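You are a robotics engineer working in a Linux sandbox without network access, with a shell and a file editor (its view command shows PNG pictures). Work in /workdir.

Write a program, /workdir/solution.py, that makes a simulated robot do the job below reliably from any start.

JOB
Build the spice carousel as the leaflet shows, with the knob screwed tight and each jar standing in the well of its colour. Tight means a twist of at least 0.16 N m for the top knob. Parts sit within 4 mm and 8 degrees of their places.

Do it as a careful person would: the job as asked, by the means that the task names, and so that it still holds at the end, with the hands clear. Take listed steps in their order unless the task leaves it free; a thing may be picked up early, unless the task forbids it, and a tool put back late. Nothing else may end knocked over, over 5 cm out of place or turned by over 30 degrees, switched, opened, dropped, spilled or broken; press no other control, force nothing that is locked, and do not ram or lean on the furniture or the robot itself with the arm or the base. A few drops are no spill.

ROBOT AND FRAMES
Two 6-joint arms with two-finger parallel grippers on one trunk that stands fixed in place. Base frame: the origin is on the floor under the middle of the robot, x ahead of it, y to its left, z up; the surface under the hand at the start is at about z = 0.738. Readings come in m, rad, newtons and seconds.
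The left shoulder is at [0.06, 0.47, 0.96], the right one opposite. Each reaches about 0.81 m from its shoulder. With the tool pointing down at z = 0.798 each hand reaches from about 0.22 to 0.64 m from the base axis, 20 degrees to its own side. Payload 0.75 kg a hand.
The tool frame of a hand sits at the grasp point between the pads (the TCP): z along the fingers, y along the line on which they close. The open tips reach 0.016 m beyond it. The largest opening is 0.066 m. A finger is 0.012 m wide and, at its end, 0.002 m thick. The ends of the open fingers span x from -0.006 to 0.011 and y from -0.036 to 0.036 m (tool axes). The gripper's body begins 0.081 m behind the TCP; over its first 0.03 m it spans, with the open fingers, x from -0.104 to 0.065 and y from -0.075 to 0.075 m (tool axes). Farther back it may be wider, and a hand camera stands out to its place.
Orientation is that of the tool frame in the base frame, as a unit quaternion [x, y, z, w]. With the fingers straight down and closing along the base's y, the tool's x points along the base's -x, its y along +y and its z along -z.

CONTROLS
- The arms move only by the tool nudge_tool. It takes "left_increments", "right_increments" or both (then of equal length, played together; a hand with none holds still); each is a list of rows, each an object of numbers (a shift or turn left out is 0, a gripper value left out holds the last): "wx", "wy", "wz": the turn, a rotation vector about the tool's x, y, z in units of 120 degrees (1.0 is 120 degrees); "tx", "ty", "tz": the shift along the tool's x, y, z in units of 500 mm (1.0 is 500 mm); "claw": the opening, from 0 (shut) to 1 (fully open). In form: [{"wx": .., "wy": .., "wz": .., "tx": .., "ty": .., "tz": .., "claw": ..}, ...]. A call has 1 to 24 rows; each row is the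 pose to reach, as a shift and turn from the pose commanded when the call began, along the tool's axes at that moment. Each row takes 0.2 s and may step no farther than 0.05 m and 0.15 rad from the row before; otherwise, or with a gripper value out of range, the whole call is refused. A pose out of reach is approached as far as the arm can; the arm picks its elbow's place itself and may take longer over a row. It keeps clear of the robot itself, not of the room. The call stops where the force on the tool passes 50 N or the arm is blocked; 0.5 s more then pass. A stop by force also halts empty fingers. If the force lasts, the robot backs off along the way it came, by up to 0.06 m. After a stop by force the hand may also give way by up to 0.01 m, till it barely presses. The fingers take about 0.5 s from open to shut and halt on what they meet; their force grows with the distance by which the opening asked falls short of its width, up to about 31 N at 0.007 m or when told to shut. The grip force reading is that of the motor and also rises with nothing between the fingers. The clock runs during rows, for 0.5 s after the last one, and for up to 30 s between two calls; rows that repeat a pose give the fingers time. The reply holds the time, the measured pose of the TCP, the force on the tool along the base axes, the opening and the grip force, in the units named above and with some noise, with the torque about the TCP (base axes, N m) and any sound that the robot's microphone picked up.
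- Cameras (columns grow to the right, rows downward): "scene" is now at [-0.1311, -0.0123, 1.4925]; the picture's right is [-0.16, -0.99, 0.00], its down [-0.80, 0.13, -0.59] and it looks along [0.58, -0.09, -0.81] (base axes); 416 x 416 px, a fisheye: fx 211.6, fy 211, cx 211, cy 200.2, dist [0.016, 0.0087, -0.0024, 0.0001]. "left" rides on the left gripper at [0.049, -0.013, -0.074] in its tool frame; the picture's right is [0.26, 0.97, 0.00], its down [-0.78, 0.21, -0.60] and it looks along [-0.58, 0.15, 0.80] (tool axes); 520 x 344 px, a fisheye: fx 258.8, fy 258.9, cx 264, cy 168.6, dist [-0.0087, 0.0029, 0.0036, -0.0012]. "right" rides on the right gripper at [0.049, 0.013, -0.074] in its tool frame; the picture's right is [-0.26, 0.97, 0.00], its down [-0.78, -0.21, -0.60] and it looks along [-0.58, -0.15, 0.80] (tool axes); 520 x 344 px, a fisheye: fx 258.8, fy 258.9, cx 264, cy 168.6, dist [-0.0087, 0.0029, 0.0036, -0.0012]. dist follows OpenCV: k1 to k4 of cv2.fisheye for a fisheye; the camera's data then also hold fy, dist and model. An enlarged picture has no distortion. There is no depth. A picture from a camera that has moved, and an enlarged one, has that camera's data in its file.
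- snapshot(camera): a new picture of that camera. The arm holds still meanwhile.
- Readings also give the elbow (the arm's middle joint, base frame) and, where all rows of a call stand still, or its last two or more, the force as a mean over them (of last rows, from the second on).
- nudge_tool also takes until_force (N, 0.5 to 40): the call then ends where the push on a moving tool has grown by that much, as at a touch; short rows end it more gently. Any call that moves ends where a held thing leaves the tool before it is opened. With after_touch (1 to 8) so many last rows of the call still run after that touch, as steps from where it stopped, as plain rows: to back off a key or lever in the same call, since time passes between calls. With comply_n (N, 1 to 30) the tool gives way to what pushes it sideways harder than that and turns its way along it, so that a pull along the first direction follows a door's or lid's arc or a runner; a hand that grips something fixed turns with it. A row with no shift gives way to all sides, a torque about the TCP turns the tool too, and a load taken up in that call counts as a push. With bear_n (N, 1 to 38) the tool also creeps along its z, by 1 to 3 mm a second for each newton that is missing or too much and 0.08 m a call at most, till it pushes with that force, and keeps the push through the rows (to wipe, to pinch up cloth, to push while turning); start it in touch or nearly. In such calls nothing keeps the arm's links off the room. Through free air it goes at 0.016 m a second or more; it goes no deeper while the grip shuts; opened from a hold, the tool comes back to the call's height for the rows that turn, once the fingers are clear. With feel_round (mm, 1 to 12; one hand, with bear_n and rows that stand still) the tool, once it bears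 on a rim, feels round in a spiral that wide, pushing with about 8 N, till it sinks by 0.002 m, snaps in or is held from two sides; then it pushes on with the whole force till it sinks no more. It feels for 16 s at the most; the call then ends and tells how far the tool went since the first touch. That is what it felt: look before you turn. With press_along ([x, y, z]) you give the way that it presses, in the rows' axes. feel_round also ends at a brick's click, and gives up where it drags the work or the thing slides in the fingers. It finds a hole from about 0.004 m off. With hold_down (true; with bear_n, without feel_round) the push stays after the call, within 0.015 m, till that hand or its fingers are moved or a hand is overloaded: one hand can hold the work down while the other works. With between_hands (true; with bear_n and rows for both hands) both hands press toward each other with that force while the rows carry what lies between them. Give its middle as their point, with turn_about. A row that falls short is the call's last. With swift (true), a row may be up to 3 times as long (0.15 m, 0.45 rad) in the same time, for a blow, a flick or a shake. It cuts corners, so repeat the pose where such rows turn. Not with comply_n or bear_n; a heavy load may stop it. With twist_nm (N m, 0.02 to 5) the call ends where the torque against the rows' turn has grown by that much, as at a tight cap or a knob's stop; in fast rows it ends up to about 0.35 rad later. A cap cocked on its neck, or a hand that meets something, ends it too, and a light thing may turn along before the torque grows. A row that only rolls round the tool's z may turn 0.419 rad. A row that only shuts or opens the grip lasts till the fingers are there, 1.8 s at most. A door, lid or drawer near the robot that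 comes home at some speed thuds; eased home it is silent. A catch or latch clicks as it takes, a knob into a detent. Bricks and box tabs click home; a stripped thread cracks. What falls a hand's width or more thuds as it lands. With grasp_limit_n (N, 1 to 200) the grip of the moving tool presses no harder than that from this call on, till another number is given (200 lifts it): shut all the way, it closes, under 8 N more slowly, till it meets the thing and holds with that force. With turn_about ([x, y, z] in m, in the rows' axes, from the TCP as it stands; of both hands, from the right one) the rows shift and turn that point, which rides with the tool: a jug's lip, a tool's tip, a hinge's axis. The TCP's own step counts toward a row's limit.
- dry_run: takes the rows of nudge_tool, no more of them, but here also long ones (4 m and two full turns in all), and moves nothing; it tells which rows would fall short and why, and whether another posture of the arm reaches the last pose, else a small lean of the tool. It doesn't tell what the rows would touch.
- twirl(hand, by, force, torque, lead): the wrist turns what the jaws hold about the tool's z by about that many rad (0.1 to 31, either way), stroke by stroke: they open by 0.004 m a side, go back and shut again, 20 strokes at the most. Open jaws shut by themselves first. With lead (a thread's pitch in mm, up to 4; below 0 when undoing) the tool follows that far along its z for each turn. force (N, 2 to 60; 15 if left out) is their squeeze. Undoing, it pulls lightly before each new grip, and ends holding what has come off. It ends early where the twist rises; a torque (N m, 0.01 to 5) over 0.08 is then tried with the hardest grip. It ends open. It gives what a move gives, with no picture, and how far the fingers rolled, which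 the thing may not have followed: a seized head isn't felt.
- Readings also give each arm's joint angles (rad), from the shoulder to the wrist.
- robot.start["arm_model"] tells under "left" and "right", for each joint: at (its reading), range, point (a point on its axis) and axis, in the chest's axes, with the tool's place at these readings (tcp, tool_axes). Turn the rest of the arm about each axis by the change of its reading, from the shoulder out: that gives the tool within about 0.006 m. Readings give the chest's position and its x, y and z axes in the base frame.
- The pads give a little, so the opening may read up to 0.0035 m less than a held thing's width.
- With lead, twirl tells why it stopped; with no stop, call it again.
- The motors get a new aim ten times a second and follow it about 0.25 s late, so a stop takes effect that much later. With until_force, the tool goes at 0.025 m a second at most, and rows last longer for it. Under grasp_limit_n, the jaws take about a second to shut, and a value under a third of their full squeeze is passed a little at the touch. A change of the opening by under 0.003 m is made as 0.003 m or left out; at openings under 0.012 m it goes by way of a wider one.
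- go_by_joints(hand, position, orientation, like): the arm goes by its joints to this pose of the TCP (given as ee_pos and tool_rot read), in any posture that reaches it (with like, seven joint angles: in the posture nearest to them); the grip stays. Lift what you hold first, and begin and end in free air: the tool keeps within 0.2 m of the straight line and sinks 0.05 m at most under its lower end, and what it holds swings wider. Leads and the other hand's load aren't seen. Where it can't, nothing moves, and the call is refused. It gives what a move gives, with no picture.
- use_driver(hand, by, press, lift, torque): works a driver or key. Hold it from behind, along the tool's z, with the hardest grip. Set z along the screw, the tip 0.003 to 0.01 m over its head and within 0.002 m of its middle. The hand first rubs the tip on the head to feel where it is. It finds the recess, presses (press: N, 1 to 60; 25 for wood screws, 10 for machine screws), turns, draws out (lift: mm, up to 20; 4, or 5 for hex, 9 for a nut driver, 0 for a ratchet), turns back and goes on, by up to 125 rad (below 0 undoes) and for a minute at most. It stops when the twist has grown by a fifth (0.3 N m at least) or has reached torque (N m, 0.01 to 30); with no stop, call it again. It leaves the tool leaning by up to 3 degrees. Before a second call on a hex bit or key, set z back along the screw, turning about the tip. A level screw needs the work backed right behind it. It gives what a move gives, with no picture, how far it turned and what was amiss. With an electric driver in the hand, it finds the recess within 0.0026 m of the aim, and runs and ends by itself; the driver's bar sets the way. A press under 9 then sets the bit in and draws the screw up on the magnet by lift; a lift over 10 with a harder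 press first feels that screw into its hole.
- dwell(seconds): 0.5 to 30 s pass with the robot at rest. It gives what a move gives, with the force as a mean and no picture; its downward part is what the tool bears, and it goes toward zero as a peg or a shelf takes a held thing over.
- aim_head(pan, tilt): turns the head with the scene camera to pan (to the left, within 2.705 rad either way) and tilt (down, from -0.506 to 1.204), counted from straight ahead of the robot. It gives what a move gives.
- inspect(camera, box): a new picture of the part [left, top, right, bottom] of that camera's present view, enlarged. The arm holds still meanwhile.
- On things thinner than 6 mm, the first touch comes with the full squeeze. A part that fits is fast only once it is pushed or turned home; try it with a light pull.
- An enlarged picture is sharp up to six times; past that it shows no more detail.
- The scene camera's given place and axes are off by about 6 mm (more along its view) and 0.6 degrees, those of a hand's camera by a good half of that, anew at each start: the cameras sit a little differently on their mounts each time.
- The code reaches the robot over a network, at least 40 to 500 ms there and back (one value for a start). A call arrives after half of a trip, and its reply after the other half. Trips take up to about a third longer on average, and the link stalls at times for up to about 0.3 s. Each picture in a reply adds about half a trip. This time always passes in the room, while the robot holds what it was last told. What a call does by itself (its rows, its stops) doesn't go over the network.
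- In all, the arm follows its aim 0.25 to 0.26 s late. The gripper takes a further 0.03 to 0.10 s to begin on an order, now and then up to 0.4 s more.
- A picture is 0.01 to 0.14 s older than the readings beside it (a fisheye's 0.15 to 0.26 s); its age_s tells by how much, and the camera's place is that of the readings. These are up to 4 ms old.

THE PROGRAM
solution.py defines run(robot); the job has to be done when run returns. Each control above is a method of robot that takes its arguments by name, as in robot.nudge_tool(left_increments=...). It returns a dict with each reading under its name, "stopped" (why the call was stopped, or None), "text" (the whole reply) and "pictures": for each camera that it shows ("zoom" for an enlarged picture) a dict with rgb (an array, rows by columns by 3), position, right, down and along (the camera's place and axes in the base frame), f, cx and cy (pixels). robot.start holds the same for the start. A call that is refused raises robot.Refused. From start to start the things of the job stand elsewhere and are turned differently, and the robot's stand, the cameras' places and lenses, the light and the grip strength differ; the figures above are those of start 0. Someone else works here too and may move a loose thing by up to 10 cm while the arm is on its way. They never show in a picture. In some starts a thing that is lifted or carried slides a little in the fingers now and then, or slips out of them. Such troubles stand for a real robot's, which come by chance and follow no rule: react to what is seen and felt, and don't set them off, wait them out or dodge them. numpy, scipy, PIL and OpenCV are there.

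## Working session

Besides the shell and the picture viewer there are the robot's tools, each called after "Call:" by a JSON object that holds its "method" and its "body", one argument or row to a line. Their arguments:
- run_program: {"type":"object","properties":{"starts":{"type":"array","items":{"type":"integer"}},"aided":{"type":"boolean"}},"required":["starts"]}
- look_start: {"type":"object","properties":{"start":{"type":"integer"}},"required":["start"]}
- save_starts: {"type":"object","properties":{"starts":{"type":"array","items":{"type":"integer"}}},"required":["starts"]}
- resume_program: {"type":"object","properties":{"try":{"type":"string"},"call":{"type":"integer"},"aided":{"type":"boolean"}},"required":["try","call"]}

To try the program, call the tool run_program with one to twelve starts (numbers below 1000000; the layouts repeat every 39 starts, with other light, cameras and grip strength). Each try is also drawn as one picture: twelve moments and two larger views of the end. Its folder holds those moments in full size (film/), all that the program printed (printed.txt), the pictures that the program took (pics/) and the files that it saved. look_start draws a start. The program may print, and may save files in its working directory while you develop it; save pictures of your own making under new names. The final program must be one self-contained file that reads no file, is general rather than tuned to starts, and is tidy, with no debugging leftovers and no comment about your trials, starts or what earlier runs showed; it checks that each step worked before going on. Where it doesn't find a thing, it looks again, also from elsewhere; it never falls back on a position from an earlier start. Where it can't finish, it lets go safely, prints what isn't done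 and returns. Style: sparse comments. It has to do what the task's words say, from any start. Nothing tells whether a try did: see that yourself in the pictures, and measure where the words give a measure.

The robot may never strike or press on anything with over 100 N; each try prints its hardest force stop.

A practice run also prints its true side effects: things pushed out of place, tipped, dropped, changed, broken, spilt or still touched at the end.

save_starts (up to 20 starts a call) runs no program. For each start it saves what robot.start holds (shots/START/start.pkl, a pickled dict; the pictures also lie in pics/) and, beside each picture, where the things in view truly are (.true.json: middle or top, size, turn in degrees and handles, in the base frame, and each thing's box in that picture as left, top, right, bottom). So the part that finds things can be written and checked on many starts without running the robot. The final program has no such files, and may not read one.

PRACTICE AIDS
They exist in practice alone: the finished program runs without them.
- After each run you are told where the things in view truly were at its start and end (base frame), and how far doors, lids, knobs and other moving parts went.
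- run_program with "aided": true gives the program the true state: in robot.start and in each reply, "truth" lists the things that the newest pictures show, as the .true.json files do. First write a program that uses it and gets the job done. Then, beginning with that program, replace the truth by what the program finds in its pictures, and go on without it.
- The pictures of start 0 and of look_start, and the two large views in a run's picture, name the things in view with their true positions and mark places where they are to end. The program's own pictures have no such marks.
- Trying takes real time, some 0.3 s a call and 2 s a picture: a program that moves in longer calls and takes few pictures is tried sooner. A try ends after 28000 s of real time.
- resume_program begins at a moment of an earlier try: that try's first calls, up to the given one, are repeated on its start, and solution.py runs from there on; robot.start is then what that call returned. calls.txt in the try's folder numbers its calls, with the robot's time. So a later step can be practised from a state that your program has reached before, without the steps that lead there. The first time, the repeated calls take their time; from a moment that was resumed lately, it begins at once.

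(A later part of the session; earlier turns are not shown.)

Call:
{"method": "run_program", "body": {
  "starts": [80,81,82,83,84,85,86,87,88,89,90,91],
  "aided": true
}}

```text
start 80: the program ran to its end; ended at 1577 s after 1060 calls; force stops 0; side effects: none; picture: runs/052_start80/film.png
truly, at the start (base frame, m): carousel foot middle [0.469, 0.103, 0.843], turned -172.0 degrees; thrust bearing middle [0.609, 0.106, 0.745], turned 131.0 degrees; wooden column middle [0.547, -0.007, 0.77], turned 61.0 degrees; paprika jar middle [0.302, 0.534, 0.772], turned -24.0 degrees; turmeric jar middle [0.372, -0.164, 0.772], turned -35.0 degrees; oregano jar middle [0.422, 0.504, 0.772], turned 111.0 degrees; cumin jar middle [0.377, -0.305, 0.772], turned -155.0 degrees; ginger jar middle [0.327, -0.025, 0.772], turned -3.0 degrees; large carousel tray middle [0.572, 0.463, 0.756], turned 170.0 degrees; cayenne jar middle [0.478, -0.116, 0.772], turned 26.0 degrees; sumac jar middle [0.353, 0.246, 0.772], turned 169.0 degrees; cloves jar middle [0.333, 0.112, 0.772], turned 83.0 degrees; nutmeg jar middle [0.509, 0.334, 0.772], turned 99.0 degrees; small carousel tray middle [0.624, -0.224, 0.777], turned 0.0 degrees; top knob middle [0.483, -0.046, 0.75], turned 39.0 degrees
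truly, at the end (base frame, m): carousel foot middle [0.374, -0.033, 0.843], turned -168.0 degrees; wooden column middle [0.374, -0.033, 0.83], turned 60.0 degrees; paprika jar middle [0.335, 0.001, 0.805], turned -166.0 degrees; turmeric jar middle [0.329, -0.061, 0.805], turned -17.0 degrees; oregano jar middle [0.386, -0.086, 0.805], turned 119.0 degrees; cumin jar middle [0.427, -0.039, 0.805], turned 141.0 degrees; large carousel tray middle [0.374, -0.034, 0.785], turned -132.0 degrees; cayenne jar middle [0.397, -0.073, 0.896], turned 16.0 degrees; sumac jar middle [0.413, -0.013, 0.896], turned 18.0 degrees; cloves jar middle [0.353, 0.005, 0.896], turned 73.0 degrees; nutmeg jar middle [0.336, -0.056, 0.896], turned 59.0 degrees; small carousel tray middle [0.375, -0.034, 0.896], turned 29.0 degrees; top knob middle [0.374, -0.033, 0.943], turned -146.0 degrees
Looking again, since the bearing is not where it was thought to be.
The carousel is built; the knob took 0.27 N m.
calls 1060 cpu 113

start 81: the program ran to its end; ended at 1854 s after 1095 calls; force stops 0; side effects: none; picture: runs/052_start81/film.png
truly, at the start (base frame, m): carousel foot middle [0.48, -0.062, 0.836], turned -109.0 degrees; thrust bearing middle [0.347, -0.013, 0.739], turned 65.0 degrees; wooden column middle [0.502, -0.252, 0.763], turned -82.0 degrees; paprika jar middle [0.333, 0.294, 0.766], turned -123.0 degrees; turmeric jar middle [0.31, -0.479, 0.766], turned -117.0 degrees; oregano jar middle [0.619, 0.269, 0.766], turned 64.0 degrees; cumin jar middle [0.38, -0.262, 0.766], turned -115.0 degrees; ginger jar middle [0.286, -0.157, 0.766], turned 104.0 degrees; large carousel tray middle [0.528, 0.132, 0.75], turned -178.0 degrees; cayenne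 jar middle [0.417, -0.172, 0.766], turned 152.0 degrees; sumac jar middle [0.588, -0.151, 0.766], turned -21.0 degrees; cloves jar middle [0.32, 0.103, 0.766], turned -146.0 degrees; nutmeg jar middle [0.558, 0.303, 0.766], turned 178.0 degrees; small carousel tray middle [0.484, -0.45, 0.771], turned 126.0 degrees; top knob middle [0.361, -0.125, 0.743], turned -161.0 degrees
truly, at the end (base frame, m): carousel foot middle [0.335, -0.022, 0.836], turned -105.0 degrees; paprika jar middle [0.363, 0.022, 0.799], turned -114.0 degrees; turmeric jar middle [0.302, 0.017, 0.799], turned -62.0 degrees; oregano jar middle [0.287, -0.043, 0.799], turned 109.0 degrees; cumin jar middle [0.34, -0.074, 0.799], turned -49.0 degrees; ginger jar middle [0.386, -0.034, 0.799], turned -171.0 degrees; large carousel tray middle [0.335, -0.022, 0.778], turned 149.0 degrees; cayenne jar middle [0.325, 0.022, 0.889], turned -145.0 degrees; sumac jar middle [0.292, -0.032, 0.889], turned -11.0 degrees; cloves jar middle [0.345, -0.066, 0.889], turned -176.0 degrees; nutmeg jar middle [0.38, -0.013, 0.889], turned 98.0 degrees; small carousel tray middle [0.335, -0.022, 0.889], turned -168.0 degrees; top knob middle [0.335, -0.022, 0.936], turned -43.0 degrees
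Looking again, since the small tray is not where it was thought to be.
Looking again, since the left arm stopped: stopped in row 8 (left hand): the held thing left the tool; the commanded pose is now the measured one.
Looking again, since the right arm stopped: stopped in row 8 (right hand): the held thing left the tool; the commanded pose is now the measured one.
The carousel is built; the knob took 0.30 N m.
calls 1095 cpu 153

start 82: the program ran to its end; ended at 2174 s after 1152 calls; force stops 0; side effects: none; picture: runs/052_start82/film.png
truly, at the start (base frame, m): carousel foot middle [0.528, -0.014, 0.848], turned -90.0 degrees; thrust bearing middle [0.431, -0.156, 0.74], turned 26.0 degrees; wooden column middle [0.646, 0.046, 0.767], turned -80.0 degrees; paprika jar middle [0.297, 0.098, 0.77], turned -32.0 degrees; turmeric jar middle [0.455, -0.362, 0.77], turned 112.0 degrees; oregano jar middle [0.295, 0.238, 0.77], turned -167.0 degrees; cumin jar middle [0.432, -0.262, 0.77], turned 26.0 degrees; ginger jar middle [0.568, 0.111, 0.77], turned 126.0 degrees; large carousel tray middle [0.53, 0.366, 0.752], turned 176.0 degrees; cayenne jar middle [0.354, -0.21, 0.77], turned -103.0 degrees; sumac jar middle [0.592, -0.157, 0.77], turned -82.0 degrees; cloves jar middle [0.464, 0.162, 0.77], turned -10.0 degrees; nutmeg jar middle [0.3, 0.428, 0.77], turned -145.0 degrees; small carousel tray middle [0.616, -0.401, 0.775], turned -108.0 degrees; top knob middle [0.391, 0.02, 0.745], turned 101.0 degrees
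truly, at the end (base frame, m): carousel foot middle [0.352, 0.043, 0.848], turned -97.0 degrees; paprika jar middle [0.398, 0.079, 0.807], turned -64.0 degrees; turmeric jar middle [0.332, 0.098, 0.807], turned 32.0 degrees; oregano jar middle [0.295, 0.039, 0.807], turned 92.0 degrees; cumin jar middle [0.338, -0.014, 0.807], turned 115.0 degrees; ginger jar middle [0.402, 0.01, 0.807], turned 25.0 degrees; large carousel tray middle [0.352, 0.043, 0.784], turned 129.0 degrees; cayenne jar middle [0.308, 0.021, 0.908], turned -93.0 degrees; sumac jar middle [0.373, -0.003, 0.908], turned -22.0 degrees; cloves jar middle [0.397, 0.064, 0.908], turned -79.0 degrees; nutmeg jar middle [0.329, 0.088, 0.908], turned 165.0 degrees; small carousel tray middle [0.352, 0.043, 0.908], turned -64.0 degrees; top knob middle [0.352, 0.043, 0.961], turned -102.0 degrees
Looking again, since the blue jar is not where it was thought to be.
Looking again, since the large tray has left the hand.
The carousel is built; the knob took 0.28 N m.
calls 1152 cpu 153

start 83: the program ran to its end; ended at 1820 s after 1020 calls; force stops 0; side effects: none; picture: runs/052_start83/film.png
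truly, at the start (base frame, m): carousel foot middle [0.443, 0.101, 0.844], turned -77.0 degrees; thrust bearing middle [0.607, 0.015, 0.743], turned 126.0 degrees; wooden column middle [0.551, 0.213, 0.769], turned -171.0 degrees; paprika jar middle [0.443, 0.309, 0.772], turned 145.0 degrees; turmeric jar middle [0.378, -0.179, 0.772], turned -152.0 degrees; oregano jar middle [0.343, 0.545, 0.772], turned 11.0 degrees; cumin jar middle [0.572, -0.103, 0.772], turned 70.0 degrees; ginger jar middle [0.301, 0.193, 0.772], turned -46.0 degrees; large carousel tray middle [0.499, 0.45, 0.755], turned 9.0 degrees; cayenne jar middle [0.503, -0.023, 0.772], turned -94.0 degrees; sumac jar middle [0.329, -0.052, 0.772], turned -9.0 degrees; cloves jar middle [0.601, 0.126, 0.772], turned 72.0 degrees; nutmeg jar middle [0.287, 0.307, 0.772], turned 122.0 degrees; small carousel tray middle [0.508, -0.262, 0.776], turned 7.0 degrees; top knob middle [0.296, 0.076, 0.748], turned 174.0 degrees
truly, at the end (base frame, m): carousel foot middle [0.346, 0.035, 0.844], turned -75.0 degrees; wooden column middle [0.347, 0.035, 0.831], turned 149.0 degrees; paprika jar middle [0.301, 0.005, 0.806], turned 133.0 degrees; turmeric jar middle [0.359, -0.017, 0.806], turned -95.0 degrees; oregano jar middle [0.401, 0.03, 0.806], turned 10.0 degrees; ginger jar middle [0.306, 0.069, 0.806], turned -46.0 degrees; large carousel tray middle [0.347, 0.035, 0.784], turned -58.0 degrees; cayenne jar middle [0.376, -0.002, 0.899], turned -63.0 degrees; sumac jar middle [0.383, 0.066, 0.899], turned -58.0 degrees; cloves jar middle [0.317, 0.072, 0.899], turned 52.0 degrees; nutmeg jar middle [0.31, 0.005, 0.899], turned 13.0 degrees; small carousel tray middle [0.347, 0.035, 0.899],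 turned 40.0 degrees; top knob middle [0.346, 0.035, 0.948], turned -69.0 degrees
The carousel is built; the knob took 0.28 N m.
calls 1020 cpu 115

start 84: the program ran to its end; ended at 2071 s after 1058 calls; force stops 0; side effects: none; picture: runs/052_start84/film.png
truly, at the start (base frame, m): carousel foot middle [0.445, -0.107, 0.851], turned 177.0 degrees; thrust bearing middle [0.422, 0.169, 0.742], turned -141.0 degrees; wooden column middle [0.481, -0.304, 0.77], turned 34.0 degrees; paprika jar middle [0.332, -0.246, 0.773], turned 11.0 degrees; turmeric jar middle [0.398, -0.36, 0.773], turned 30.0 degrees; oregano jar middle [0.635, 0.11, 0.773], turned -127.0 degrees; cumin jar middle [0.572, -0.279, 0.773], turned 133.0 degrees; ginger jar middle [0.307, -0.102, 0.773], turned 36.0 degrees; large carousel tray middle [0.573, 0.254, 0.755], turned 175.0 degrees; cayenne jar middle [0.475, -0.228, 0.773], turned -85.0 degrees; sumac jar middle [0.341, 0.031, 0.773], turned 49.0 degrees; cloves jar middle [0.582, -0.034, 0.773], turned 86.0 degrees; nutmeg jar middle [0.305, 0.298, 0.773], turned 8.0 degrees; small carousel tray middle [0.574, -0.449, 0.778], turned 139.0 degrees; top knob middle [0.442, 0.089, 0.748], turned 56.0 degrees
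truly, at the end (base frame, m): carousel foot middle [0.352, 0.036, 0.851], turned 170.0 degrees; wooden column middle [0.352, 0.036, 0.837], turned 25.0 degrees; paprika jar middle [0.372, 0.091, 0.81], turned -59.0 degrees; turmeric jar middle [0.306, 0.071, 0.81], turned 39.0 degrees; oregano jar middle [0.304, 0.001, 0.81], turned -66.0 degrees; cumin jar middle [0.37, -0.02, 0.81], turned -127.0 degrees; ginger jar middle [0.412, 0.035, 0.81], turned -43.0 degrees; large carousel tray middle [0.353, 0.035, 0.786], turned 161.0 degrees; cayenne jar middle [0.312, 0.067, 0.91], turned -75.0 degrees; sumac jar middle [0.322, -0.003, 0.91], turned 70.0 degrees; cloves jar middle [0.392, 0.006, 0.91], turned 155.0 degrees; nutmeg jar middle [0.383, 0.076, 0.91], turned -82.0 degrees; small carousel tray middle [0.352, 0.036, 0.91], turned -128.0 degrees; top knob middle [0.352, 0.036, 0.963], turned 12.0 degrees
Looking again, since the purple jar is not where it was thought to be.
The carousel is built; the knob took 0.27 N m.
calls 1058 cpu 123

start 85: the program ran to its end; ended at 1824 s after 1163 calls; force stops 0; side effects: nutmeg jar is still touched; picture: runs/052_start85/film.png
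truly, at the start (base frame, m): carousel foot middle [0.482, -0.048, 0.839], turned -108.0 degrees; thrust bearing middle [0.62, -0.102, 0.739], turned 7.0 degrees; wooden column middle [0.596, -0.028, 0.764], turned -172.0 degrees; paprika jar middle [0.354, 0.356, 0.767], turned 61.0 degrees; turmeric jar middle [0.334, -0.315, 0.767], turned -78.0 degrees; oregano jar middle [0.353, 0.278, 0.767], turned 60.0 degrees; cumin jar middle [0.584, -0.28, 0.767], turned -76.0 degrees; ginger jar middle [0.372, -0.213, 0.767], turned -26.0 degrees; large carousel tray middle [0.616, 0.276, 0.751], turned -63.0 degrees; cayenne jar middle [0.467, -0.17, 0.767], turned 50.0 degrees; sumac jar middle [0.509, 0.081, 0.767], turned -51.0 degrees; cloves jar middle [0.37, 0.177, 0.767], turned -165.0 degrees; nutmeg jar middle [0.433, 0.144, 0.767], turned 3.0 degrees; small carousel tray middle [0.539, -0.424, 0.772], turned 82.0 degrees; top knob middle [0.337, -0.13, 0.744], turned 156.0 degrees
truly, at the end (base frame, m): carousel foot middle [0.386, -0.057, 0.839], turned -111.0 degrees; paprika jar middle [0.336, -0.038, 0.801], turned -10.0 degrees; turmeric jar middle [0.353, -0.098, 0.801], turned -9.0 degrees; oregano jar middle [0.417, -0.101, 0.801], turned 98.0 degrees; large carousel tray middle [0.386, -0.056, 0.78], turned -111.0 degrees; cayenne jar middle [0.42, -0.024, 0.894], turned 21.0 degrees; sumac jar middle [0.355, -0.023, 0.894], turned -72.0 degrees; cloves jar middle [0.353, -0.088, 0.894], turned 165.0 degrees; nutmeg jar middle [0.444, 0.303, 0.791], turned 72.0 degrees; small carousel tray middle [0.386, -0.056, 0.894], turned 133.0 degrees; top knob middle [0.386, -0.057, 0.943], turned -7.0 degrees
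Looking again, since the left arm finds no free way.
Looking again, since the left arm finds no free way.
Looking again, since the left arm finds no free way.
Looking again, since the left arm finds no free way.
Looking again, since the left arm finds no free way.
Looking again, since the left arm finds no free way.
[('build', 2004), ('_rec2', 2111)] RuntimeError('trouble')
calls 1163 cpu 162

start 86: the program ran to its end; ended at 1231 s after 744 calls; force stops 0; side effects: none; picture: runs/052_start86/film.png
truly, at the start (base frame, m): carousel foot middle [0.499, 0.041, 0.849], turned -84.0 degrees; thrust bearing middle [0.539, 0.258, 0.751], turned -33.0 degrees; wooden column middle [0.636, 0.137, 0.776], turned -116.0 degrees; paprika jar middle [0.349, 0.224, 0.778], turned -170.0 degrees; turmeric jar middle [0.32, -0.192, 0.778], turned 151.0 degrees; oregano jar middle [0.458, 0.412, 0.778], turned 123.0 degrees; cumin jar middle [0.358, -0.096, 0.778], turned -22.0 degrees; ginger jar middle [0.445, -0.332, 0.778], turned 12.0 degrees; large carousel tray middle [0.627, 0.386, 0.762], turned 4.0 degrees; cayenne jar middle [0.619, 0.054, 0.778], turned -121.0 degrees; sumac jar middle [0.466, 0.156, 0.778], turned 74.0 degrees; cloves jar middle [0.364, 0.001, 0.778], turned -100.0 degrees; nutmeg jar middle [0.347, 0.309, 0.778], turned 177.0 degrees; small carousel tray middle [0.648, -0.277, 0.783], turned -161.0 degrees; top knob middle [0.639, -0.038, 0.756], turned -133.0 degrees
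truly, at the end (base frame, m): carousel foot middle [0.374, -0.028, 0.849], turned -69.0 degrees; wooden column middle [0.374, -0.028, 0.836], turned -147.0 degrees; paprika jar middle [0.333, -0.061, 0.811], turned -150.0 degrees; turmeric jar middle [0.392, -0.077, 0.811], turned -130.0 degrees; oregano jar middle [0.426, -0.026, 0.812], turned -39.0 degrees; cumin jar middle [0.388, 0.022, 0.812], turned -162.0 degrees; ginger jar middle [0.33, 0.001, 0.812], turned -38.0 degrees; large carousel tray middle [0.374, -0.028, 0.791], turned -51.0 degrees; cayenne jar middle [0.619, 0.054, 0.778], turned -121.0 degrees; sumac jar middle [0.466, 0.156, 0.778], turned 74.0 degrees; cloves jar middle [0.366, 0.091, 0.778], turned -90.0 degrees; nutmeg jar middle [0.347, 0.309, 0.778], turned 177.0 degrees; small carousel tray middle [0.374, -0.028, 0.902], turned -129.0 degrees; top knob middle [0.639, -0.038, 0.756], turned -133.0 degrees
Looking again, since the foot is not where it was thought to be.
Looking again, since the place of the knob is out of reach.
Looking again, since the place of the knob is out of reach.
Looking again, since the place of the knob is out of reach.
Looking again, since the place of the knob is out of reach.
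Looking again, since the place of the knob is out of reach.
Looking again, since the place of the knob is out of reach.
[('build', 2004), ('_rec2', 2111)] RuntimeError('trouble')
calls 744 cpu 178

start 87: the program ran to its end; ended at 1558 s after 1010 calls; force stops 0; side effects: none; picture: runs/052_start87/film.png
truly, at the start (base frame, m): carousel foot middle [0.475, 0.041, 0.852], turned -99.0 degrees; thrust bearing middle [0.358, 0.145, 0.748], turned -79.0 degrees; wooden column middle [0.287, -0.282, 0.774], turned 27.0 degrees; paprika jar middle [0.309, -0.023, 0.777], turned 6.0 degrees; turmeric jar middle [0.29, 0.114, 0.777], turned 93.0 degrees; oregano jar middle [0.353, 0.306, 0.777], turned 56.0 degrees; cumin jar middle [0.286, -0.164, 0.777], turned 143.0 degrees; ginger jar middle [0.597, -0.023, 0.777], turned -77.0 degrees; large carousel tray middle [0.554, 0.361, 0.76], turned 73.0 degrees; cayenne jar middle [0.592, 0.053, 0.777], turned 57.0 degrees; sumac jar middle [0.559, 0.213, 0.777], turned -173.0 degrees; cloves jar middle [0.436, 0.197, 0.777], turned 106.0 degrees; nutmeg jar middle [0.334, 0.422, 0.777], turned 120.0 degrees; small carousel tray middle [0.557, -0.208, 0.782], turned -77.0 degrees; top knob middle [0.345, 0.218, 0.753], turned -59.0 degrees
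truly, at the end (base frame, m): carousel foot middle [0.337, 0.019, 0.852], turned -98.0 degrees; wooden column middle [0.337, 0.02, 0.838], turned -32.0 degrees; paprika jar middle [0.365, -0.03, 0.812], turned 15.0 degrees; turmeric jar middle [0.393, 0.029, 0.812], turned 32.0 degrees; cumin jar middle [0.288, 0.043, 0.812], turned 112.0 degrees; ginger jar middle [0.3, -0.021, 0.812], turned -78.0 degrees; large carousel tray middle [0.337, 0.019, 0.79], turned 28.0 degrees; cayenne jar middle [0.302, -0.013, 0.908], turned 98.0 degrees; sumac jar middle [0.368, -0.016, 0.908], turned 177.0 degrees; cloves jar middle [0.373, 0.05, 0.908], turned 60.0 degrees; nutmeg jar middle [0.306, 0.054, 0.908], turned 81.0 degrees; small carousel tray middle [0.337, 0.019, 0.908], turned -49.0 degrees; top knob middle [0.337, 0.019, 0.958], turned 176.0 degrees
The carousel is built; the knob took 0.30 N m.
calls 1010 cpu 110

start 88: the program ran to its end; ended at 1889 s after 1156 calls; force stops 0; side effects: none; picture: runs/052_start88/film.png
truly, at the start (base frame, m): carousel foot middle [0.491, 0.042, 0.844], turned 64.0 degrees; thrust bearing middle [0.521, -0.095, 0.742], turned 3.0 degrees; wooden column middle [0.323, 0.089, 0.768], turned 142.0 degrees; paprika jar middle [0.312, 0.195, 0.771], turned -170.0 degrees; turmeric jar middle [0.272, -0.334, 0.771], turned 48.0 degrees; oregano jar middle [0.47, 0.248, 0.771], turned -105.0 degrees; cumin jar middle [0.286, -0.025, 0.771], turned -112.0 degrees; ginger jar middle [0.425, -0.155, 0.771], turned -104.0 degrees; large carousel tray middle [0.688, 0.275, 0.754], turned 21.0 degrees; cayenne jar middle [0.601, -0.134, 0.771], turned -97.0 degrees; sumac jar middle [0.382, 0.197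, 0.771], turned 55.0 degrees; cloves jar middle [0.661, 0.029, 0.771], turned 8.0 degrees; nutmeg jar middle [0.403, 0.301, 0.771], turned -74.0 degrees; small carousel tray middle [0.42, -0.36, 0.776], turned 92.0 degrees; top knob middle [0.388, -0.072, 0.747], turned 109.0 degrees
truly, at the end (base frame, m): carousel foot middle [0.309, -0.039, 0.844], turned 47.0 degrees; paprika jar middle [0.264, -0.07, 0.805], turned -129.0 degrees; turmeric jar middle [0.326, -0.092, 0.805], turned -1.0 degrees; oregano jar middle [0.365, -0.041, 0.805], turned 157.0 degrees; ginger jar middle [0.266, -0.005, 0.805], turned -151.0 degrees; large carousel tray middle [0.309, -0.039, 0.784], turned -55.0 degrees; cayenne jar middle [0.348, -0.012, 0.9], turned -96.0 degrees; sumac jar middle [0.281, -0.001, 0.9], turned 26.0 degrees; cloves jar middle [0.268, -0.066, 0.9], turned 45.0 degrees; nutmeg jar middle [0.335, -0.079, 0.9], turned -36.0 degrees; small carousel tray middle [0.309, -0.039, 0.9], turned 124.0 degrees; top knob middle [0.309, -0.039, 0.95], turned 2.0 degrees
Looking again, since the right arm stopped: stopped in row 4 (right hand): the held thing left the tool; the commanded pose is now the measured one.
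Looking again, since the left arm stopped: stopped in row 3 (left hand): the held thing left the tool; the commanded pose is now the measured one.
Looking again, since the left arm finds no free way.
Looking again, since the left arm finds no free way.
The carousel is built; the knob took 0.27 N m.
calls 1156 cpu 151

start 89: the program ran to its end; ended at 1911 s after 1068 calls; force stops 0; side effects: none; picture: runs/052_start89/film.png
truly, at the start (base frame, m): carousel foot middle [0.611, -0.049, 0.852], turned 174.0 degrees; thrust bearing middle [0.36, 0.169, 0.748], turned -110.0 degrees; wooden column middle [0.691, 0.13, 0.774], turned 96.0 degrees; paprika jar middle [0.593, 0.202, 0.777], turned -171.0 degrees; turmeric jar middle [0.367, -0.078, 0.777], turned -170.0 degrees; oregano jar middle [0.4, 0.317, 0.777], turned 109.0 degrees; cumin jar middle [0.461, 0.029, 0.777], turned -159.0 degrees; ginger jar middle [0.375, -0.39, 0.777], turned 144.0 degrees; large carousel tray middle [0.621, 0.364, 0.76], turned -155.0 degrees; cayenne jar middle [0.499, -0.167, 0.777], turned 8.0 degrees; sumac jar middle [0.536, 0.121, 0.777], turned -69.0 degrees; cloves jar middle [0.343, 0.039, 0.777], turned -111.0 degrees; nutmeg jar middle [0.396, 0.431, 0.777], turned 135.0 degrees; small carousel tray middle [0.605, -0.362, 0.782], turned -36.0 degrees; top knob middle [0.502, -0.063, 0.753], turned -117.0 degrees
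truly, at the end (base frame, m): carousel foot middle [0.394, -0.082, 0.852], turned 174.0 degrees; turmeric jar middle [0.368, -0.031, 0.812], turned 136.0 degrees; oregano jar middle [0.339, -0.09, 0.812], turned 73.0 degrees; cumin jar middle [0.386, -0.136, 0.812], turned -96.0 degrees; ginger jar middle [0.444, -0.107, 0.812], turned -91.0 degrees; large carousel tray middle [0.394, -0.082, 0.79], turned 135.0 degrees; cayenne jar middle [0.392, -0.129, 0.908], turned -22.0 degrees; sumac jar middle [0.443, -0.085, 0.908], turned -117.0 degrees; cloves jar middle [0.396, -0.035, 0.908], turned -138.0 degrees; nutmeg jar middle [0.347, -0.08, 0.908], turned 46.0 degrees; small carousel tray middle [0.394, -0.082, 0.908], turned -3.0 degrees; top knob middle [0.394, -0.082, 0.959], turned 110.0 degrees
The carousel is built; the knob took 0.29 N m.
calls 1068 cpu 110

start 90: the program ran to its end; ended at 1619 s after 1007 calls; force stops 0; side effects: none; picture: runs/052_start90/film.png
truly, at the start (base frame, m): carousel foot middle [0.482, 0.054, 0.853], turned 168.0 degrees; thrust bearing middle [0.323, 0.051, 0.742], turned -31.0 degrees; wooden column middle [0.616, 0.079, 0.77], turned -51.0 degrees; paprika jar middle [0.502, 0.508, 0.773], turned 60.0 degrees; turmeric jar middle [0.452, -0.086, 0.773], turned -67.0 degrees; oregano jar middle [0.378, 0.377, 0.773], turned 6.0 degrees; cumin jar middle [0.394, -0.375, 0.773], turned -47.0 degrees; ginger jar middle [0.359, -0.259, 0.773], turned 179.0 degrees; large carousel tray middle [0.516, 0.281, 0.755], turned -89.0 degrees; cayenne jar middle [0.527, -0.093, 0.773], turned 24.0 degrees; sumac jar middle [0.478, -0.167, 0.773], turned -8.0 degrees; cloves jar middle [0.312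, -0.029, 0.773], turned -167.0 degrees; nutmeg jar middle [0.364, 0.218, 0.773], turned 59.0 degrees; small carousel tray middle [0.535, -0.344, 0.778], turned -83.0 degrees; top knob middle [0.302, 0.145, 0.747], turned -167.0 degrees; leaflet middle [0.766, 0.112, 0.869], turned -86.0 degrees
truly, at the end (base frame, m): carousel foot middle [0.356, 0.038, 0.853], turned 173.0 degrees; wooden column middle [0.356, 0.038, 0.839], turned -69.0 degrees; paprika jar middle [0.3, 0.058, 0.811], turned -10.0 degrees; turmeric jar middle [0.319, -0.009, 0.811], turned -7.0 degrees; oregano jar middle [0.389, -0.013, 0.811], turned -24.0 degrees; cumin jar middle [0.415, 0.054, 0.811], turned 126.0 degrees; large carousel tray middle [0.356, 0.038, 0.787], turned -110.0 degrees; cayenne jar middle [0.359, -0.013, 0.914], turned 51.0 degrees; sumac jar middle [0.407, 0.04, 0.914], turned 4.0 degrees; cloves jar middle [0.352, 0.089, 0.914], turned -127.0 degrees; nutmeg jar middle [0.304, 0.034, 0.914], turned 89.0 degrees; small carousel tray middle [0.356, 0.038, 0.914], turned 4.0 degrees; top knob middle [0.356, 0.039, 0.968], turned -123.0 degrees
Looking again, since the right arm finds no free way.
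The carousel is built; the knob took 0.29 N m.
calls 1007 cpu 135

start 91: the program ran to its end; ended at 1588 s after 930 calls; force stops 0; side effects: none; picture: runs/052_start91/film.png
truly, at the start (base frame, m): carousel foot middle [0.438, -0.109, 0.843], turned -85.0 degrees; thrust bearing middle [0.308, -0.003, 0.746], turned 33.0 degrees; wooden column middle [0.607, -0.175, 0.77], turned -110.0 degrees; paprika jar middle [0.422, 0.089, 0.773], turned 55.0 degrees; turmeric jar middle [0.324, -0.472, 0.773], turned 70.0 degrees; oregano jar middle [0.442, 0.268, 0.773], turned -100.0 degrees; cumin jar middle [0.632, -0.072, 0.773], turned -87.0 degrees; ginger jar middle [0.437, -0.253, 0.773], turned -145.0 degrees; large carousel tray middle [0.601, 0.272, 0.757], turned 93.0 degrees; cayenne jar middle [0.548, 0.003, 0.773], turned -3.0 degrees; sumac jar middle [0.458, 0.342, 0.773], turned 141.0 degrees; cloves jar middle [0.402, 0.164, 0.773], turned -117.0 degrees; nutmeg jar middle [0.585, 0.121, 0.773], turned 116.0 degrees; small carousel tray middle [0.488, -0.435, 0.778], turned -132.0 degrees; top knob middle [0.273, -0.358, 0.751], turned 10.0 degrees
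truly, at the end (base frame, m): carousel foot middle [0.342, -0.034, 0.843], turned -83.0 degrees; paprika jar middle [0.38, -0.07, 0.806], turned 82.0 degrees; turmeric jar middle [0.388, -0.01, 0.806], turned 67.0 degrees; oregano jar middle [0.333, 0.016, 0.806], turned -144.0 degrees; cumin jar middle [0.29, -0.026, 0.806], turned -76.0 degrees; ginger jar middle [0.319, -0.08, 0.806], turned -116.0 degrees; large carousel tray middle [0.342, -0.034, 0.785], turned 46.0 degrees; cayenne jar middle [0.299, -0.044, 0.895], turned 13.0 degrees; sumac jar middle [0.35, -0.078, 0.895], turned 91.0 degrees; cloves jar middle [0.386, -0.025, 0.895], turned -147.0 degrees; nutmeg jar middle [0.334, 0.009, 0.895], turned 76.0 degrees; small carousel tray middle [0.342, -0.034, 0.895], turned -79.0 degrees; top knob middle [0.342, -0.034, 0.942], turned 66.0 degrees
The carousel is built; the knob took 0.28 N m.
calls 930 cpu 131
```

```bash
cd /workdir; cat src/p5_planner.py
```

```text
# ---------------------------------------------------------------- planning

# How high the fingertips stand on each kind of thing, mm.
TIP_HEIGHT = {'foot': 38, 'bearing': 1.8, 'large tray': 20, 'column': 45, 'small tray': 58, 'knob': 6, 'jar': 50}
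LEANS = np.array([0, 14, 27, 38, 49, 56, 64, -14]) * DEG
CROSSWISE = np.array([77, 90, 105, 120, 135]) * DEG
STAND_OFF, LEAST_GAP, GOOD_GAP = 0.07, 0.004, 0.014
HOVER, LIFT = 0.015, 0.025
TAKE_SLACK, RELEASE_SLACK = 0.018, 0.011
NOTHING = np.zeros((0, 3))

Hold = namedtuple('Hold', 'cost thing arm lean tool place blockers swept')
Move = namedtuple('Move', 'cost take put')
Spot = namedtuple('Spot', 'cost at blockers ground')


def cheapest(options):
    return min(filter(None, options), key=lambda option: option.cost, default=None)


def backed(tool, by):
    return tool @ pose(np.multiply.outer(by, -Z))


def raised(frame, by):
    return shifted(frame, np.multiply.outer(by, Z))


def strain(joints):
    """How awkward a posture is; infinite where the arm cannot take it well."""
    margin = np.minimum(joints - JOINT_LOW, JOINT_HIGH - joints)
    cost = 0.5 * np.exp(-margin.clip(0) / 0.2).sum(-1) + 0.08 * (joints[..., [3, 5]] ** 2).sum(-1)
    return np.where(margin.min(-1) > 0, cost, np.inf)


class Planner:
    def __init__(self, scene, arms):
        self.scene, self.arms = scene, arms
        self.borders, self.failed_holds, self.hemmed_in = None, [], Counter()

    def mark_table(self):
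        """Takes the table to reach at least as far as the things on it."""
        feet = np.vstack([apply(thing.pose, thing.skin()) for thing in self.scene.things if not thing.fallen])
        self.borders = ConvexHull(feet[:, :2]).equations

    def table_spots(self, radius):
        spots = np.array(list(itertools.product(*map(np.arange, *WORK_AREA, (0.012, 0.012)), self.scene.table.at[2:])))
        return spots[(spots[:, :2] @ self.borders[:, :2].T + self.borders[:, 2]).max(1) < -radius]

    def loose(self, thing):
        return thing.parent is self.scene.table and thing not in (self.scene.foot, self.scene.leaflet)

    def sweep(self, arm, joints, opening, load=NOTHING):
        """Points on the hand, its load and the underside of the forearm along these postures."""
        hand = apply(arm.tool_at(joints), np.vstack([hand_skin(arm.side, round(opening / MM)), load]))
        elbow, wrist, _ = forward(arm.side, joints + arm.error[:6])
        shell = 0.04 * np.vstack([CIRCLE[::3], unit(CIRCLE[::3] - Z), -Z])
        forearm = np.linspace(wrist, elbow, 11)[:6, :, None] + shell
        return np.vstack([hand.reshape(-1, 3), forearm.reshape(-1, 3)])

    def gaps(self, points, things):
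        """The room between the points and each thing, and lastly the table or the robot's own deck."""
        gaps = []
        for thing in things:
            near = points[abs(points[:, 1] - thing.middle[1]) < thing.bulk + 0.03]
            near = near[norm(near - thing.middle, axis=1) < thing.bulk + 0.03]
            gaps.append(thing.distance(near).min() if len(near) else 0.03)
        x, _, z = points.T
        return np.array(gaps + [min(z.min() - self.scene.table.at[2], np.maximum(x - DECK_FRONT, z - DECK_TOP).min())])

    def tools_on(self, thing, place, lean):
        """The tool's poses all round a thing at this place, leaning so far from its axis."""
        height = TIP_HEIGHT[thing.kind] * self.scene.mm + 6 * MM * (np.cos(lean) + abs(np.sin(lean)))
        tool = about(Y, np.pi - lean) @ pose(-PAD * (thing.kind != 'foot'))
        return place @ pose(height * Z) @ about(Z, np.arange(0, 360, 10) * DEG) @ tool

    def hold(self, arm, thing, place, lean, way, slack):
        """The best way to stand the hand on a thing that comes or goes straight along `way`."""
        tools = self.tools_on(thing, place, lean)[:, None]
        empty = arm.joints_for(backed(tools, np.linspace(0, STAND_OFF, 4)))
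        laden = arm.joints_for(shifted(tools, np.linspace(0, way, 2 + int(norm(way) / 0.03))))
        strains = np.hstack([strain(empty), strain(laden)]).max(1) + 0.3 * abs(lean - 20 * DEG)
        failed = [old for old in self.failed_holds if (old.thing, old.arm) == (thing, arm)]
        alike = [old for old in failed if old.lean == lean]
        on_table = self.loose(thing) and norm(origin(place) - self.scene.seat_of(thing)) > MM
        if on_table and sum(norm(origin(old.place - place)) < 0.02 for old in alike) > 1:
            return None
        strains += 0.2 * len(alike) ** 2 + 0.05 * len(failed) ** 2
        others, best = self.scene.others(thing), None
        for k in np.argsort(strains):
            if strains[k] >= (best.cost if best else np.inf):
                break
            swept = np.vstack([self.sweep(arm, empty[k], thing.grip_width + slack),
                               self.sweep(arm, laden[k, 1:], thing.grip_width)])
            *gaps, over_table = self.gaps(swept, others)
            blockers = [other for other, gap in zip(others, gaps) if gap < LEAST_GAP]
            if over_table > MM and all(map(self.loose, blockers)):
                cost = strains[k] + 2 * np.clip(1 - min(gaps) / GOOD_GAP, 0, 1)
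                cost += sum(3 + 40 * other.radius + 10 * self.hemmed_in[other] for other in blockers)
                best = cheapest([best, Hold(cost, thing, arm, lean, tools[k, 0], place, blockers, swept)])
        return best

    def takes(self, thing, place, leans=LEANS):
        holds = {(arm, lean): self.hold(arm, thing, place, lean, LIFT * Z, TAKE_SLACK)
                 for arm in self.arms for lean in leans}
        return {way: hold for way, hold in holds.items() if hold}

    def puts(self, thing, place, rise, ways):
        holds = {(arm, lean): self.hold(arm, thing, place, lean, rise * Z, RELEASE_SLACK) for arm, lean in ways}
        return {way: hold for way, hold in holds.items() if hold}

    def drag(self, way):
        foot = self.scene.foot
        return cheapest(self.hold(arm, foot, foot.pose, lean, way, TAKE_SLACK)
                        for arm in self.arms for lean in LEANS[4:6])

    def twist(self, arm, thing, place):
        """Angles that turn the held thing to and fro at this place, as far as the hand has room."""
        limits = []
        for turns in np.outer([1, -1], np.arange(4, 29, 4) * DEG):
            joints = arm.joints_for(place @ about(Z, turns) @ inv(thing.local))
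            others = [other for other in self.scene.others(arm) if other is not self.scene.foot]
            fits = [np.isfinite(strain(one))
                    and self.gaps(self.sweep(arm, one[None], arm.opening), others).min() > LEAST_GAP
                    for one in joints[1:]]
            limits.append(turns[(fits + [False]).index(False)])
        return np.interp(np.arange(17), [0, 4, 12, 16], [0, *limits, 0])

    @staticmethod
    def pair(takes, puts):
        return cheapest(Move(takes[way].cost + puts[way].cost, takes[way], puts[way]) for way in takes if way in puts)

    def free_spots(self, thing, keep_clear, stages):
        """Places on the table for a thing, the best first: near, roomy and in easy reach at each stage."""
        spots = self.table_spots(min(thing.radius, 0.045))
        low = keep_clear[keep_clear[:, 2] < self.scene.table.at[2] + thing.height + GOOD_GAP]
        taken = np.vstack([apply(other.pose, other.skin()) for other in self.scene.others(thing)])
        room, leeway = (cKDTree(points[:, :2]).query(spots[:, :2])[0] - (thing.bulk if thing.fallen else thing.radius)
                        for points in (taken, low))
        free = np.minimum(room, leeway) > GOOD_GAP
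        cost = 0.5 * norm(spots - thing.at, axis=1) - 4 * room.clip(0, 0.07)
        for ways in stages:
            awkward = np.min([abs(arm.reach(spots) - 0.43 - 0.2 * np.sin(lean)) for arm, lean in ways], 0)
            cost += 5 * (awkward - 0.12).clip(0)
        chosen = []
        for spot in spots[free][np.argsort(cost[free])]:
            if len(chosen) < 12 and all(norm(spot - other) > 0.05 for other in chosen):
                chosen.append(spot)
        return [pose(spot) for spot in chosen]

    def aside(self, thing, keep_clear, onward=None, takes=None):
        """A move to a free spot; with `onward`, to one from which one of these holds can follow."""
        takes, moves = takes or self.takes(thing, thing.pose), []
        for place in self.free_spots(thing, keep_clear, filter(None, (takes, onward))):
            move = self.pair(takes, self.puts(thing, place, LIFT, takes))
            if move and onward:
                after = self.pair(self.takes(thing, place, {lean for _, lean in onward}), onward)
                move = after and move._replace(cost=move.cost + after.cost)
            if move and not move.put.blockers:
                moves.append(move)
            if len(moves) == 2:
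                break
        return cheapest(moves)

    def relay(self, thing, keep_clear, puts):
        """A move that lets one of these holds follow, or at least hands the thing to their arm."""
        any_lean = {(arm, lean): hold for (arm, _), hold in puts.items() for lean in LEANS}
        return self.aside(thing, keep_clear, puts) or self.aside(thing, keep_clear, any_lean)

    def lay_anew(self, thing, keep_clear):
        """A move that lays a fallen thing down again where it can be stood up."""
        takes = self.takes(thing, thing.pose, CROSSWISE)
        for spot, heading in itertools.product(self.free_spots(thing, keep_clear, []), bearing_of(CIRCLE[::3])):
            place = laid(origin(spot) + thing.radius * Z - thing.height / 2 * level(heading), heading)
            move = self.pair(takes, self.puts(thing, place, LIFT, takes))
            if move and not move.put.blockers and len(self.takes(thing, place)) > 1:
                return move
        return None

    def route(self, arm, goal):
        """Legs of joint angles from where the arm is to the goal, as low as keeps clear of everything."""
        held, others = self.scene.riding(arm), self.scene.others(arm)
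        load = np.vstack([NOTHING] + [apply(inv(arm.pose) @ thing.pose, thing.skin()) for thing in held])
        ends = np.array([arm.joints, goal])
        tools = arm.tool_at(ends)
        at_ends = self.gaps(self.sweep(arm, ends, arm.opening, load), others) - 2 * MM

        def clear(leg, room):
            swept = self.sweep(arm, paced(arm.side, leg, 0.015, 0.1), arm.opening, load)
            return (self.gaps(swept, others) >= np.minimum(at_ends, room)).all()

        def exits(tool, height, room):
            moves = np.vstack([0 * X, 0.06 * CIRCLE[::4]]) + max(height - origin(tool)[2], 0) * Z
            legs = (arm.joints_for(shifted(tool, np.linspace(0, move, 6))).clip(JOINT_LOW, JOINT_HIGH)
                    for move in moves)
            return [leg for leg in legs if clear(leg, room)]

        for room, rise in itertools.product((0.022, 0.012, 0.005), (0, 0.04, 0.08, 0.13, 0.18, 0.24, 0.3)):
            firsts, lasts = (exits(tool, origin(tools)[:, 2].min() + rise, room) for tool in tools)
            for first, last in itertools.product(firsts[:1 if room > 0.02 else 4], lasts[:1 if rise < 0.08 else 7]):
                across = np.array([first[-1], last[-1]])
                if clear(across, room):
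                    return first, across, last[::-1]
        raise Trouble(f'the {arm.name} arm finds no free way')

    def stands_over(self, arm, spot):
        """Whether the hand could stand upright over the rod here, with some reach to spare."""
        over = spot + 0.025 * unit((spot - arm.shoulder) * [1, 1, 0]) + (self.scene.foot.height + HOVER) * Z
        return np.isfinite(strain(arm.joints_for(self.tools_on(self.scene.parts['knob'], pose(over), 0)))).mean() > 0.5

    def work_spots(self):
        """Places for the foot where one hand can turn the knob and the other reaches the rod too."""
        scene, foot, knob, options = self.scene, self.scene.foot, self.scene.parts['knob'], []
        spots = np.vstack([foot.at, self.table_spots(foot.radius - 0.01)])
        for spot in spots[scene.leaflet.distance(spots) > 0.1] if scene.leaflet.known else spots:
            near, far = sorted(self.arms, key=lambda arm: arm.reach(spot))
            if far.reach(spot) > 0.66 or not self.stands_over(near, spot):
                continue
            ground = np.vstack([*np.linspace(foot.at, spot, 20)[:, None] + foot.radius * CIRCLE, self.surround(spot)])
            blockers = [other for other in filter(self.loose, scene.kit) if other.distance(ground).min() < 0.01]
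            knob_afar = near.reach(knob.at) > max(far.reach(knob.at), 0.58)
            cost = norm(spot - foot.at) + 2.5 * far.reach(spot) + 0.15 * knob_afar
            cost += sum(0.03 + other.radius + self.hemmed_in[other] for other in blockers)
            options.append(Spot(cost, spot, blockers, ground))
        return sorted(options, key=lambda option: option.cost)

    def surround(self, spot):
        """Points that cover the ground which the carousel needs."""
        radius = self.scene.parts['large tray'].radius + 0.012
        return spot + np.vstack([share * radius * CIRCLE for share in (0.25, 0.5, 0.75, 1)])
```

```bash
cd /workdir; cat src/p6_worker.py; cat dev/tr.sh dev/snap.py dev/rb.sh dev/resume.py
```

```text
# ---------------------------------------------------------------- looking

# Where each hand looks from to calibrate itself: x, y to its own side, height over the table (m),
# then its heading from the line to the shoulder, its lean and its spin (degrees).
LOOKOUTS = [(0.42, 0.40, 0.22, 0, 0, 0), (0.36, 0.20, 0.31, 0, 0, 90), (0.36, 0.08, 0.31, 0, 0, -110),
            (0.48, 0.30, 0.16, 0, 0, -60), (0.42, 0.25, 0.22, 45, 35, -150), (0.46, 0.30, 0.22, -40, 35, 150),
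            (0.42, 0.00, 0.28, 0, 20, 0), (0.45, 0.32, 0.13, 50, 30, 0), (0.40, 0.28, 0.12, 0, 0, 130)]
VIEW_SLACK = spread(0.5, 0.5, 0.12, 0.12)


class Looker:
    """Moves the arms through free air and keeps the scene up to date."""

    def __init__(self, robot):
        self.link, self.scene = Link(robot), Scene()
        self.arms = [Arm(self.link, name) for name in ('left', 'right')]
        self.head = Head(self.link, self.arms)
        self.finder, self.planner = Finder(self.scene), Planner(self.scene, self.arms)
        self.pans, self.hold = itertools.cycle((0.0, 0.1, -0.1, 0.25, -0.25)), None

    def move(self, arm, joints):
        if not arm.aim_known:
            arm.find_aim()
        arm.follow(self.planner.route(arm, joints))

    def rest(self, arm):
        if abs(arm.joints - arm.rest).max() > 0.1:
            self.move(arm, arm.rest)

    def withdraw(self, arm):
        """Takes the arm to its rest over the top of anything, wherever that may stand."""
        if abs(arm.joints - arm.rest).max() > 0.1:
            arm.follow([arm.line(raised(arm.pose, max(self.scene.table.at[2] + 0.33 - arm.at[2], 0))), arm.rest])

    def travel(self, arm, tool):
        arm.sink(-arm.sunk)
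        for other in self.arms:
            if other is not arm:
                self.rest(other)
        self.move(arm, within_stops(arm.joints_for(tool)))
        self.watch()

    def close_up(self, thing):
        return self.head.enlarge(thing.middle, thing.bulk + 0.02)

    def watch(self):
        """Checks that all things on the table are still where they were."""
        scene, wide = self.scene, self.head.look()
        for thing in scene.kit:
            if thing.parent is scene.table:
                match, share = scene.match([wide], scene.riding(thing))
                if share > 0.5 and match < FAINT_MATCH:
                    self.locate([self.close_up(thing)], thing)

    def table_views(self):
        for arm in self.arms:
            self.withdraw(arm)
        self.head.look()
        spots = itertools.product((0.33, 0.62), (0.42, 0.14, -0.14, -0.42), self.scene.table.at[2:] + 0.03)
        return [self.head.enlarge(np.array(spot), 0.21) for spot in spots]

    def hand_views(self, arm):
        """Pictures from those lookouts that are clear of everything, lined up with the things known."""
        scene = self.scene
        for x, y, height, *angles in LOOKOUTS:
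            spot = np.array([x, -arm.side * y, scene.table.at[2] + height])
            heading, lean, spin = np.array(angles) * DEG * [arm.side, 1, arm.side]
            tool = pose(spot, (bearing_of(spot - arm.shoulder) + heading) * Z) @ about(Y, np.pi - lean) @ about(Z, spin)
            joints = arm.joints_for(tool).clip(JOINT_LOW, JOINT_HIGH)
            if self.planner.gaps(self.planner.sweep(arm, joints[None], arm.opening), scene.things).min() > 0.02:
                self.travel(arm, arm.tool_at(joints))
                view = arm.look()
                scene.search([view], view, spread(12, 12, 4, 4), scene.things)
                scene.fit([view], scene.things, {view: spread(20, 20, 5, 5)}, (6, 4, 3, 2))
                if scene.match([view], scene.things)[0] > 0.6:
                    yield view

    def calibrate(self, views):
        scene = self.scene
        doubts = {thing: spread(20, yaw=3) for thing in scene.things}
        doubts.update({view: VIEW_SLACK for view in views if view.rig is not self.head})
        doubts[scene.table] = spread(z=10)
        scene.fit(views, scene.things, doubts, rigs=self.arms + [self.head], scale_doubt=0.05)

    def first_survey(self):
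        scene, finder = self.scene, self.finder
        for thing in scene.things:
            thing.parent = None
        self.link.call('aim_head', pan=next(self.pans), tilt=0.9)
        views = self.table_views()
        if not finder.find_foot(views):
            raise Trouble('the foot cannot be seen')
        finder.find_leaflet([self.head.wide] + views)
        finder.find(views)
        for arm in self.arms:
            for count, view in enumerate(self.hand_views(arm), 1):
                views.append(view)
                if count in (1, 3):
                    self.calibrate(views)
            if sum(view.rig is arm for view in views) < 4:
                raise Trouble(f'the {arm.name} hand cannot find its bearings')
            self.calibrate(views)
        self.review(views)
        self.calibrate(views)
        if not all(thing.known for thing in scene.kit):
            self.survey()
        self.planner.mark_table()

    def survey(self):
        """Finds all things anew, from the head and, if that is not enough, from the hands."""
        views = self.table_views()
        for thing in self.scene.kit:
            if thing.parent is self.scene.table:
                self.finder.try_place(views, thing, thing.pose)
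                self.track(views, self.scene.freedom(thing, 3))
        self.review(views)
        lookouts = (view for arm in self.arms if not self.scene.riding(arm) for view in self.hand_views(arm))
        while not all(thing.known for thing in self.scene.kit):
            more = list(itertools.islice(lookouts, 3))
            if not more:
                self.finder.ghosts.clear()
                return
            self.finder.find(views + more)

    def review(self, views):
        """Forgets the places of things that are not seen there, and looks for all that are missing."""
        scene, finder = self.scene, self.finder
        for thing in scene.kit:
            if thing.parent is scene.table or thing.parent in scene.trays_on(scene.foot)[-1:]:
                match, share = scene.match(views, scene.riding(thing))
                doubtful = share > 0.4 and match < FAIR_MATCH
                if doubtful and (thing.parent is scene.table or finder.stain(views, thing, [thing])):
                    thing.lose()
        nearly_placed = [thing for thing in scene.kit
                         if not thing.parent and scene.support_of(thing) in scene.riding(scene.foot)
                         and norm((thing.at - scene.seat_of(thing))[:2]) < 0.05]
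        for thing in nearly_placed:
            finder.find_at_place(views, thing, CLEAR_MATCH)
        finder.find(views)
        for thing in nearly_placed:
            if not thing.parent:
                finder.find_at_place(views, thing, SURE_MATCH - 0.1)

    def track(self, views, doubts):
        """Fits things that should be about where they are thought to be; returns their match, or 0 if lost."""
        scene, tried = self.scene, []
        things, start = scene.riding(next(iter(doubts))), {thing: thing.local for thing in doubts}
        for reach in (0, 1, 3):
            for thing, doubt in doubts.items():
                thing.local = start[thing]
            for thing, doubt in doubts.items() if reach else ():
                scene.search(views, thing, reach * doubt)
            scene.fit(views, things, doubts, (6, 4, 2))
            scene.fit(views, things, doubts, (3, 2, 1.5))
            match = scene.match(views, things)[0]
            tried.append((match - 0.03 * reach, match, reach, {thing: thing.local for thing in doubts}))
            if tried[-1][0] > CLEAR_MATCH:
                break
        merit, match, _, best = max(tried)
        for thing in doubts:
            thing.local = (best if merit > FAIR_MATCH else start)[thing]
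        return match * (merit > FAIR_MATCH)

    def locate(self, views, thing, slip=3, rise=0):
        if not self.track(views, self.scene.freedom(thing, slip, rise)):
            self.finder.disbelieve(thing)
            raise Trouble(f'the {thing.name} is not where it was thought to be')

    def sight(self, arm, thing):
        """Locates a thing from the hand; one on the table also tells the hand's own height."""
        scene, height, views = self.scene, thing.at[2], [arm.look()]
        if thing.parent is not scene.table:
            if not self.track(views, {thing: spread(2, 1.5, 0 if thing.kind == 'knob' else 3)}):
                if scene.match(views, [thing])[0] < FAINT_MATCH:
                    thing.lose()
                raise Trouble(f'the {thing.name} is not seen on the carousel')
            return
        self.locate(views, thing, rise=2)
        arm.sink(np.clip(thing.at[2] - height, -7 * MM, 7 * MM))
        place = raised(thing.pose, height - thing.at[2])
        over = pose(thing.height * Z, np.pi * X)
        if thing.kind == 'knob' and self.is_reversed(views, thing, over):
            thing.attach(scene.table, place @ over)
            raise Trouble('the knob lies the other way round')
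        thing.attach(scene.table, place)

    def is_reversed(self, views, knob, over):
        """Its outline is much the same either way, so a neck that shows settles it."""
        match = self.scene.match(views, [knob])[0]
        neck_shows = (knob.at - views[0].at) @ axis_of(knob.pose) > 0 and match > SURE_MATCH
        knob.local = knob.local @ over
        return not neck_shows and self.track(views, self.scene.freedom(knob, 3, 2)) > SURE_MATCH


#!/bin/bash
# tr.sh run [from] [to]
awk -v a=${2:-0} -v b=${3:-99999} '$1>=a && $1<=b' /workdir/runs/$1*/trace.txt | grep -v 'track s ok' | sed 's/large tray/LT/g;s/small tray/ST/g;s/ tilt 0.0//g;s/ yaw -\?0.0//g;s/ jar//g' | cut -c1-${W:-150}
# snap.py run call [call...] : saves the program's state after that call
import sys
exec(open('/workdir/dev/replay.py').read())
def state_of(B,G):
    sc=B.scene;nm=lambda f: None if f is None else 'table' if f is sc.table else f.name
    h=B.hold
    return dict(things={t.name:(nm(t.parent),t.local.copy()) for t in sc.kit+[sc.leaflet]},scale=sc.foot.scale,table=sc.table.local.copy(),
        arms={a.name:{k:np.copy(getattr(a,k)) for k in('error','aim','ways','aim_known')} for a in B.arms},lags={a.name:{k:np.copy(v) for k,v in vars(a.lag).items()} for a in B.arms},head=B.head.error.copy(),
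        borders=B.planner.borders,work_spot=B.work_spot,knob_twist=getattr(B,'knob_twist',0.0),hold=h and (h.thing.name,h.arm.name,h.lean,h.tool,h.place),
        readings={**B.link.readings,'pictures':G['REC'].start['pictures']},truth=dict(G['REC'].truth))
def snap(run,calls,hook=None):
    import os
    src=open(f'/workdir/runs/{run}/solution.py').read();G={'__name__':'sol'};os.chdir('/tmp');exec(compile(src,'sol','exec'),G)
    old=pickle.load(open(f'/workdir/runs/{run}/log.pkl','rb'))
    class R:
        start=old[0]
        class Refused(Exception): pass
        def __getattr__(s,n):
            def f(**k):
                i=len(G['REC'].log)
                if i in calls: pickle.dump(state_of(G['B'],G),open(f'/workdir/dev/states/{run}_{i}.pkl','wb'));print('saved',i)
                if i>=max(calls): raise _Stop()
                assert old[1][i][0]==n
                if isinstance(old[1][i][2],str): raise s.Refused(old[1][i][2])
                return old[1][i][2]
            return f
    G['REC']=G['_Rec'](R());G['HOOK']=hook
    try: G['_run'](G['REC'])
    except _Stop: pass
    except RuntimeError:
        i=len(G['REC'].log);pickle.dump(state_of(G['B'],G),open(f'/workdir/dev/states/{run}_{i}.pkl','wb'));print('saved at end',i)
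    os.chdir('/workdir');return G
if __name__=='__main__' and len(sys.argv)>2: snap(sys.argv[1],[int(a) for a in sys.argv[2:]])
#!/bin/bash
# rb.sh state upset [extra...]
cd /workdir; echo "STATE='$1';UPSET=$2" > /tmp/state.py; shift; shift; dev/build.sh dev dev/trace.py /tmp/state.py dev/resume.py "$@"
# continue from a saved state (STATE, UPSET)
import pickle as _pk2
def _load(s,S):
    sc=s.scene;fr={None:None,'table':sc.table,**{t.name:t for t in sc.kit+[sc.leaflet]+s.arms}}
    sc.set_scale(S['scale']);sc.table.local=S['table'];s.head.error=S['head'];s.planner.borders=S['borders'];s.work_spot=S['work_spot'];s.knob_twist=S.get('knob_twist',0.0)
    for n,(p,l) in S['things'].items(): fr[n].parent,fr[n].local=fr[p],l
    for a in s.arms: vars(a).update(S['arms'][a.name]);a.aim_known=bool(a.aim_known);vars(a.lag).update(S['lags'][a.name]);a.read()
    h=S['hold'];s.hold=h and Hold(0,fr[h[0]],fr[h[1]],*h[2:],[],NOTHING)
_init3=Builder.__init__
def _init4(s,r):
    S=_pk2.load(open(f'/workdir/dev/states/{STATE}.pkl','rb'));r.start=S['readings'];r.truth=S['truth'];_init3(s,r);_load(s,S)
Builder.__init__=_init4
_work=Builder.work
def _work2(s):
    global UPSET
    if UPSET: UPSET=False;raise Trouble('resumed')
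    return _work(s)
Builder.work=_work2
```

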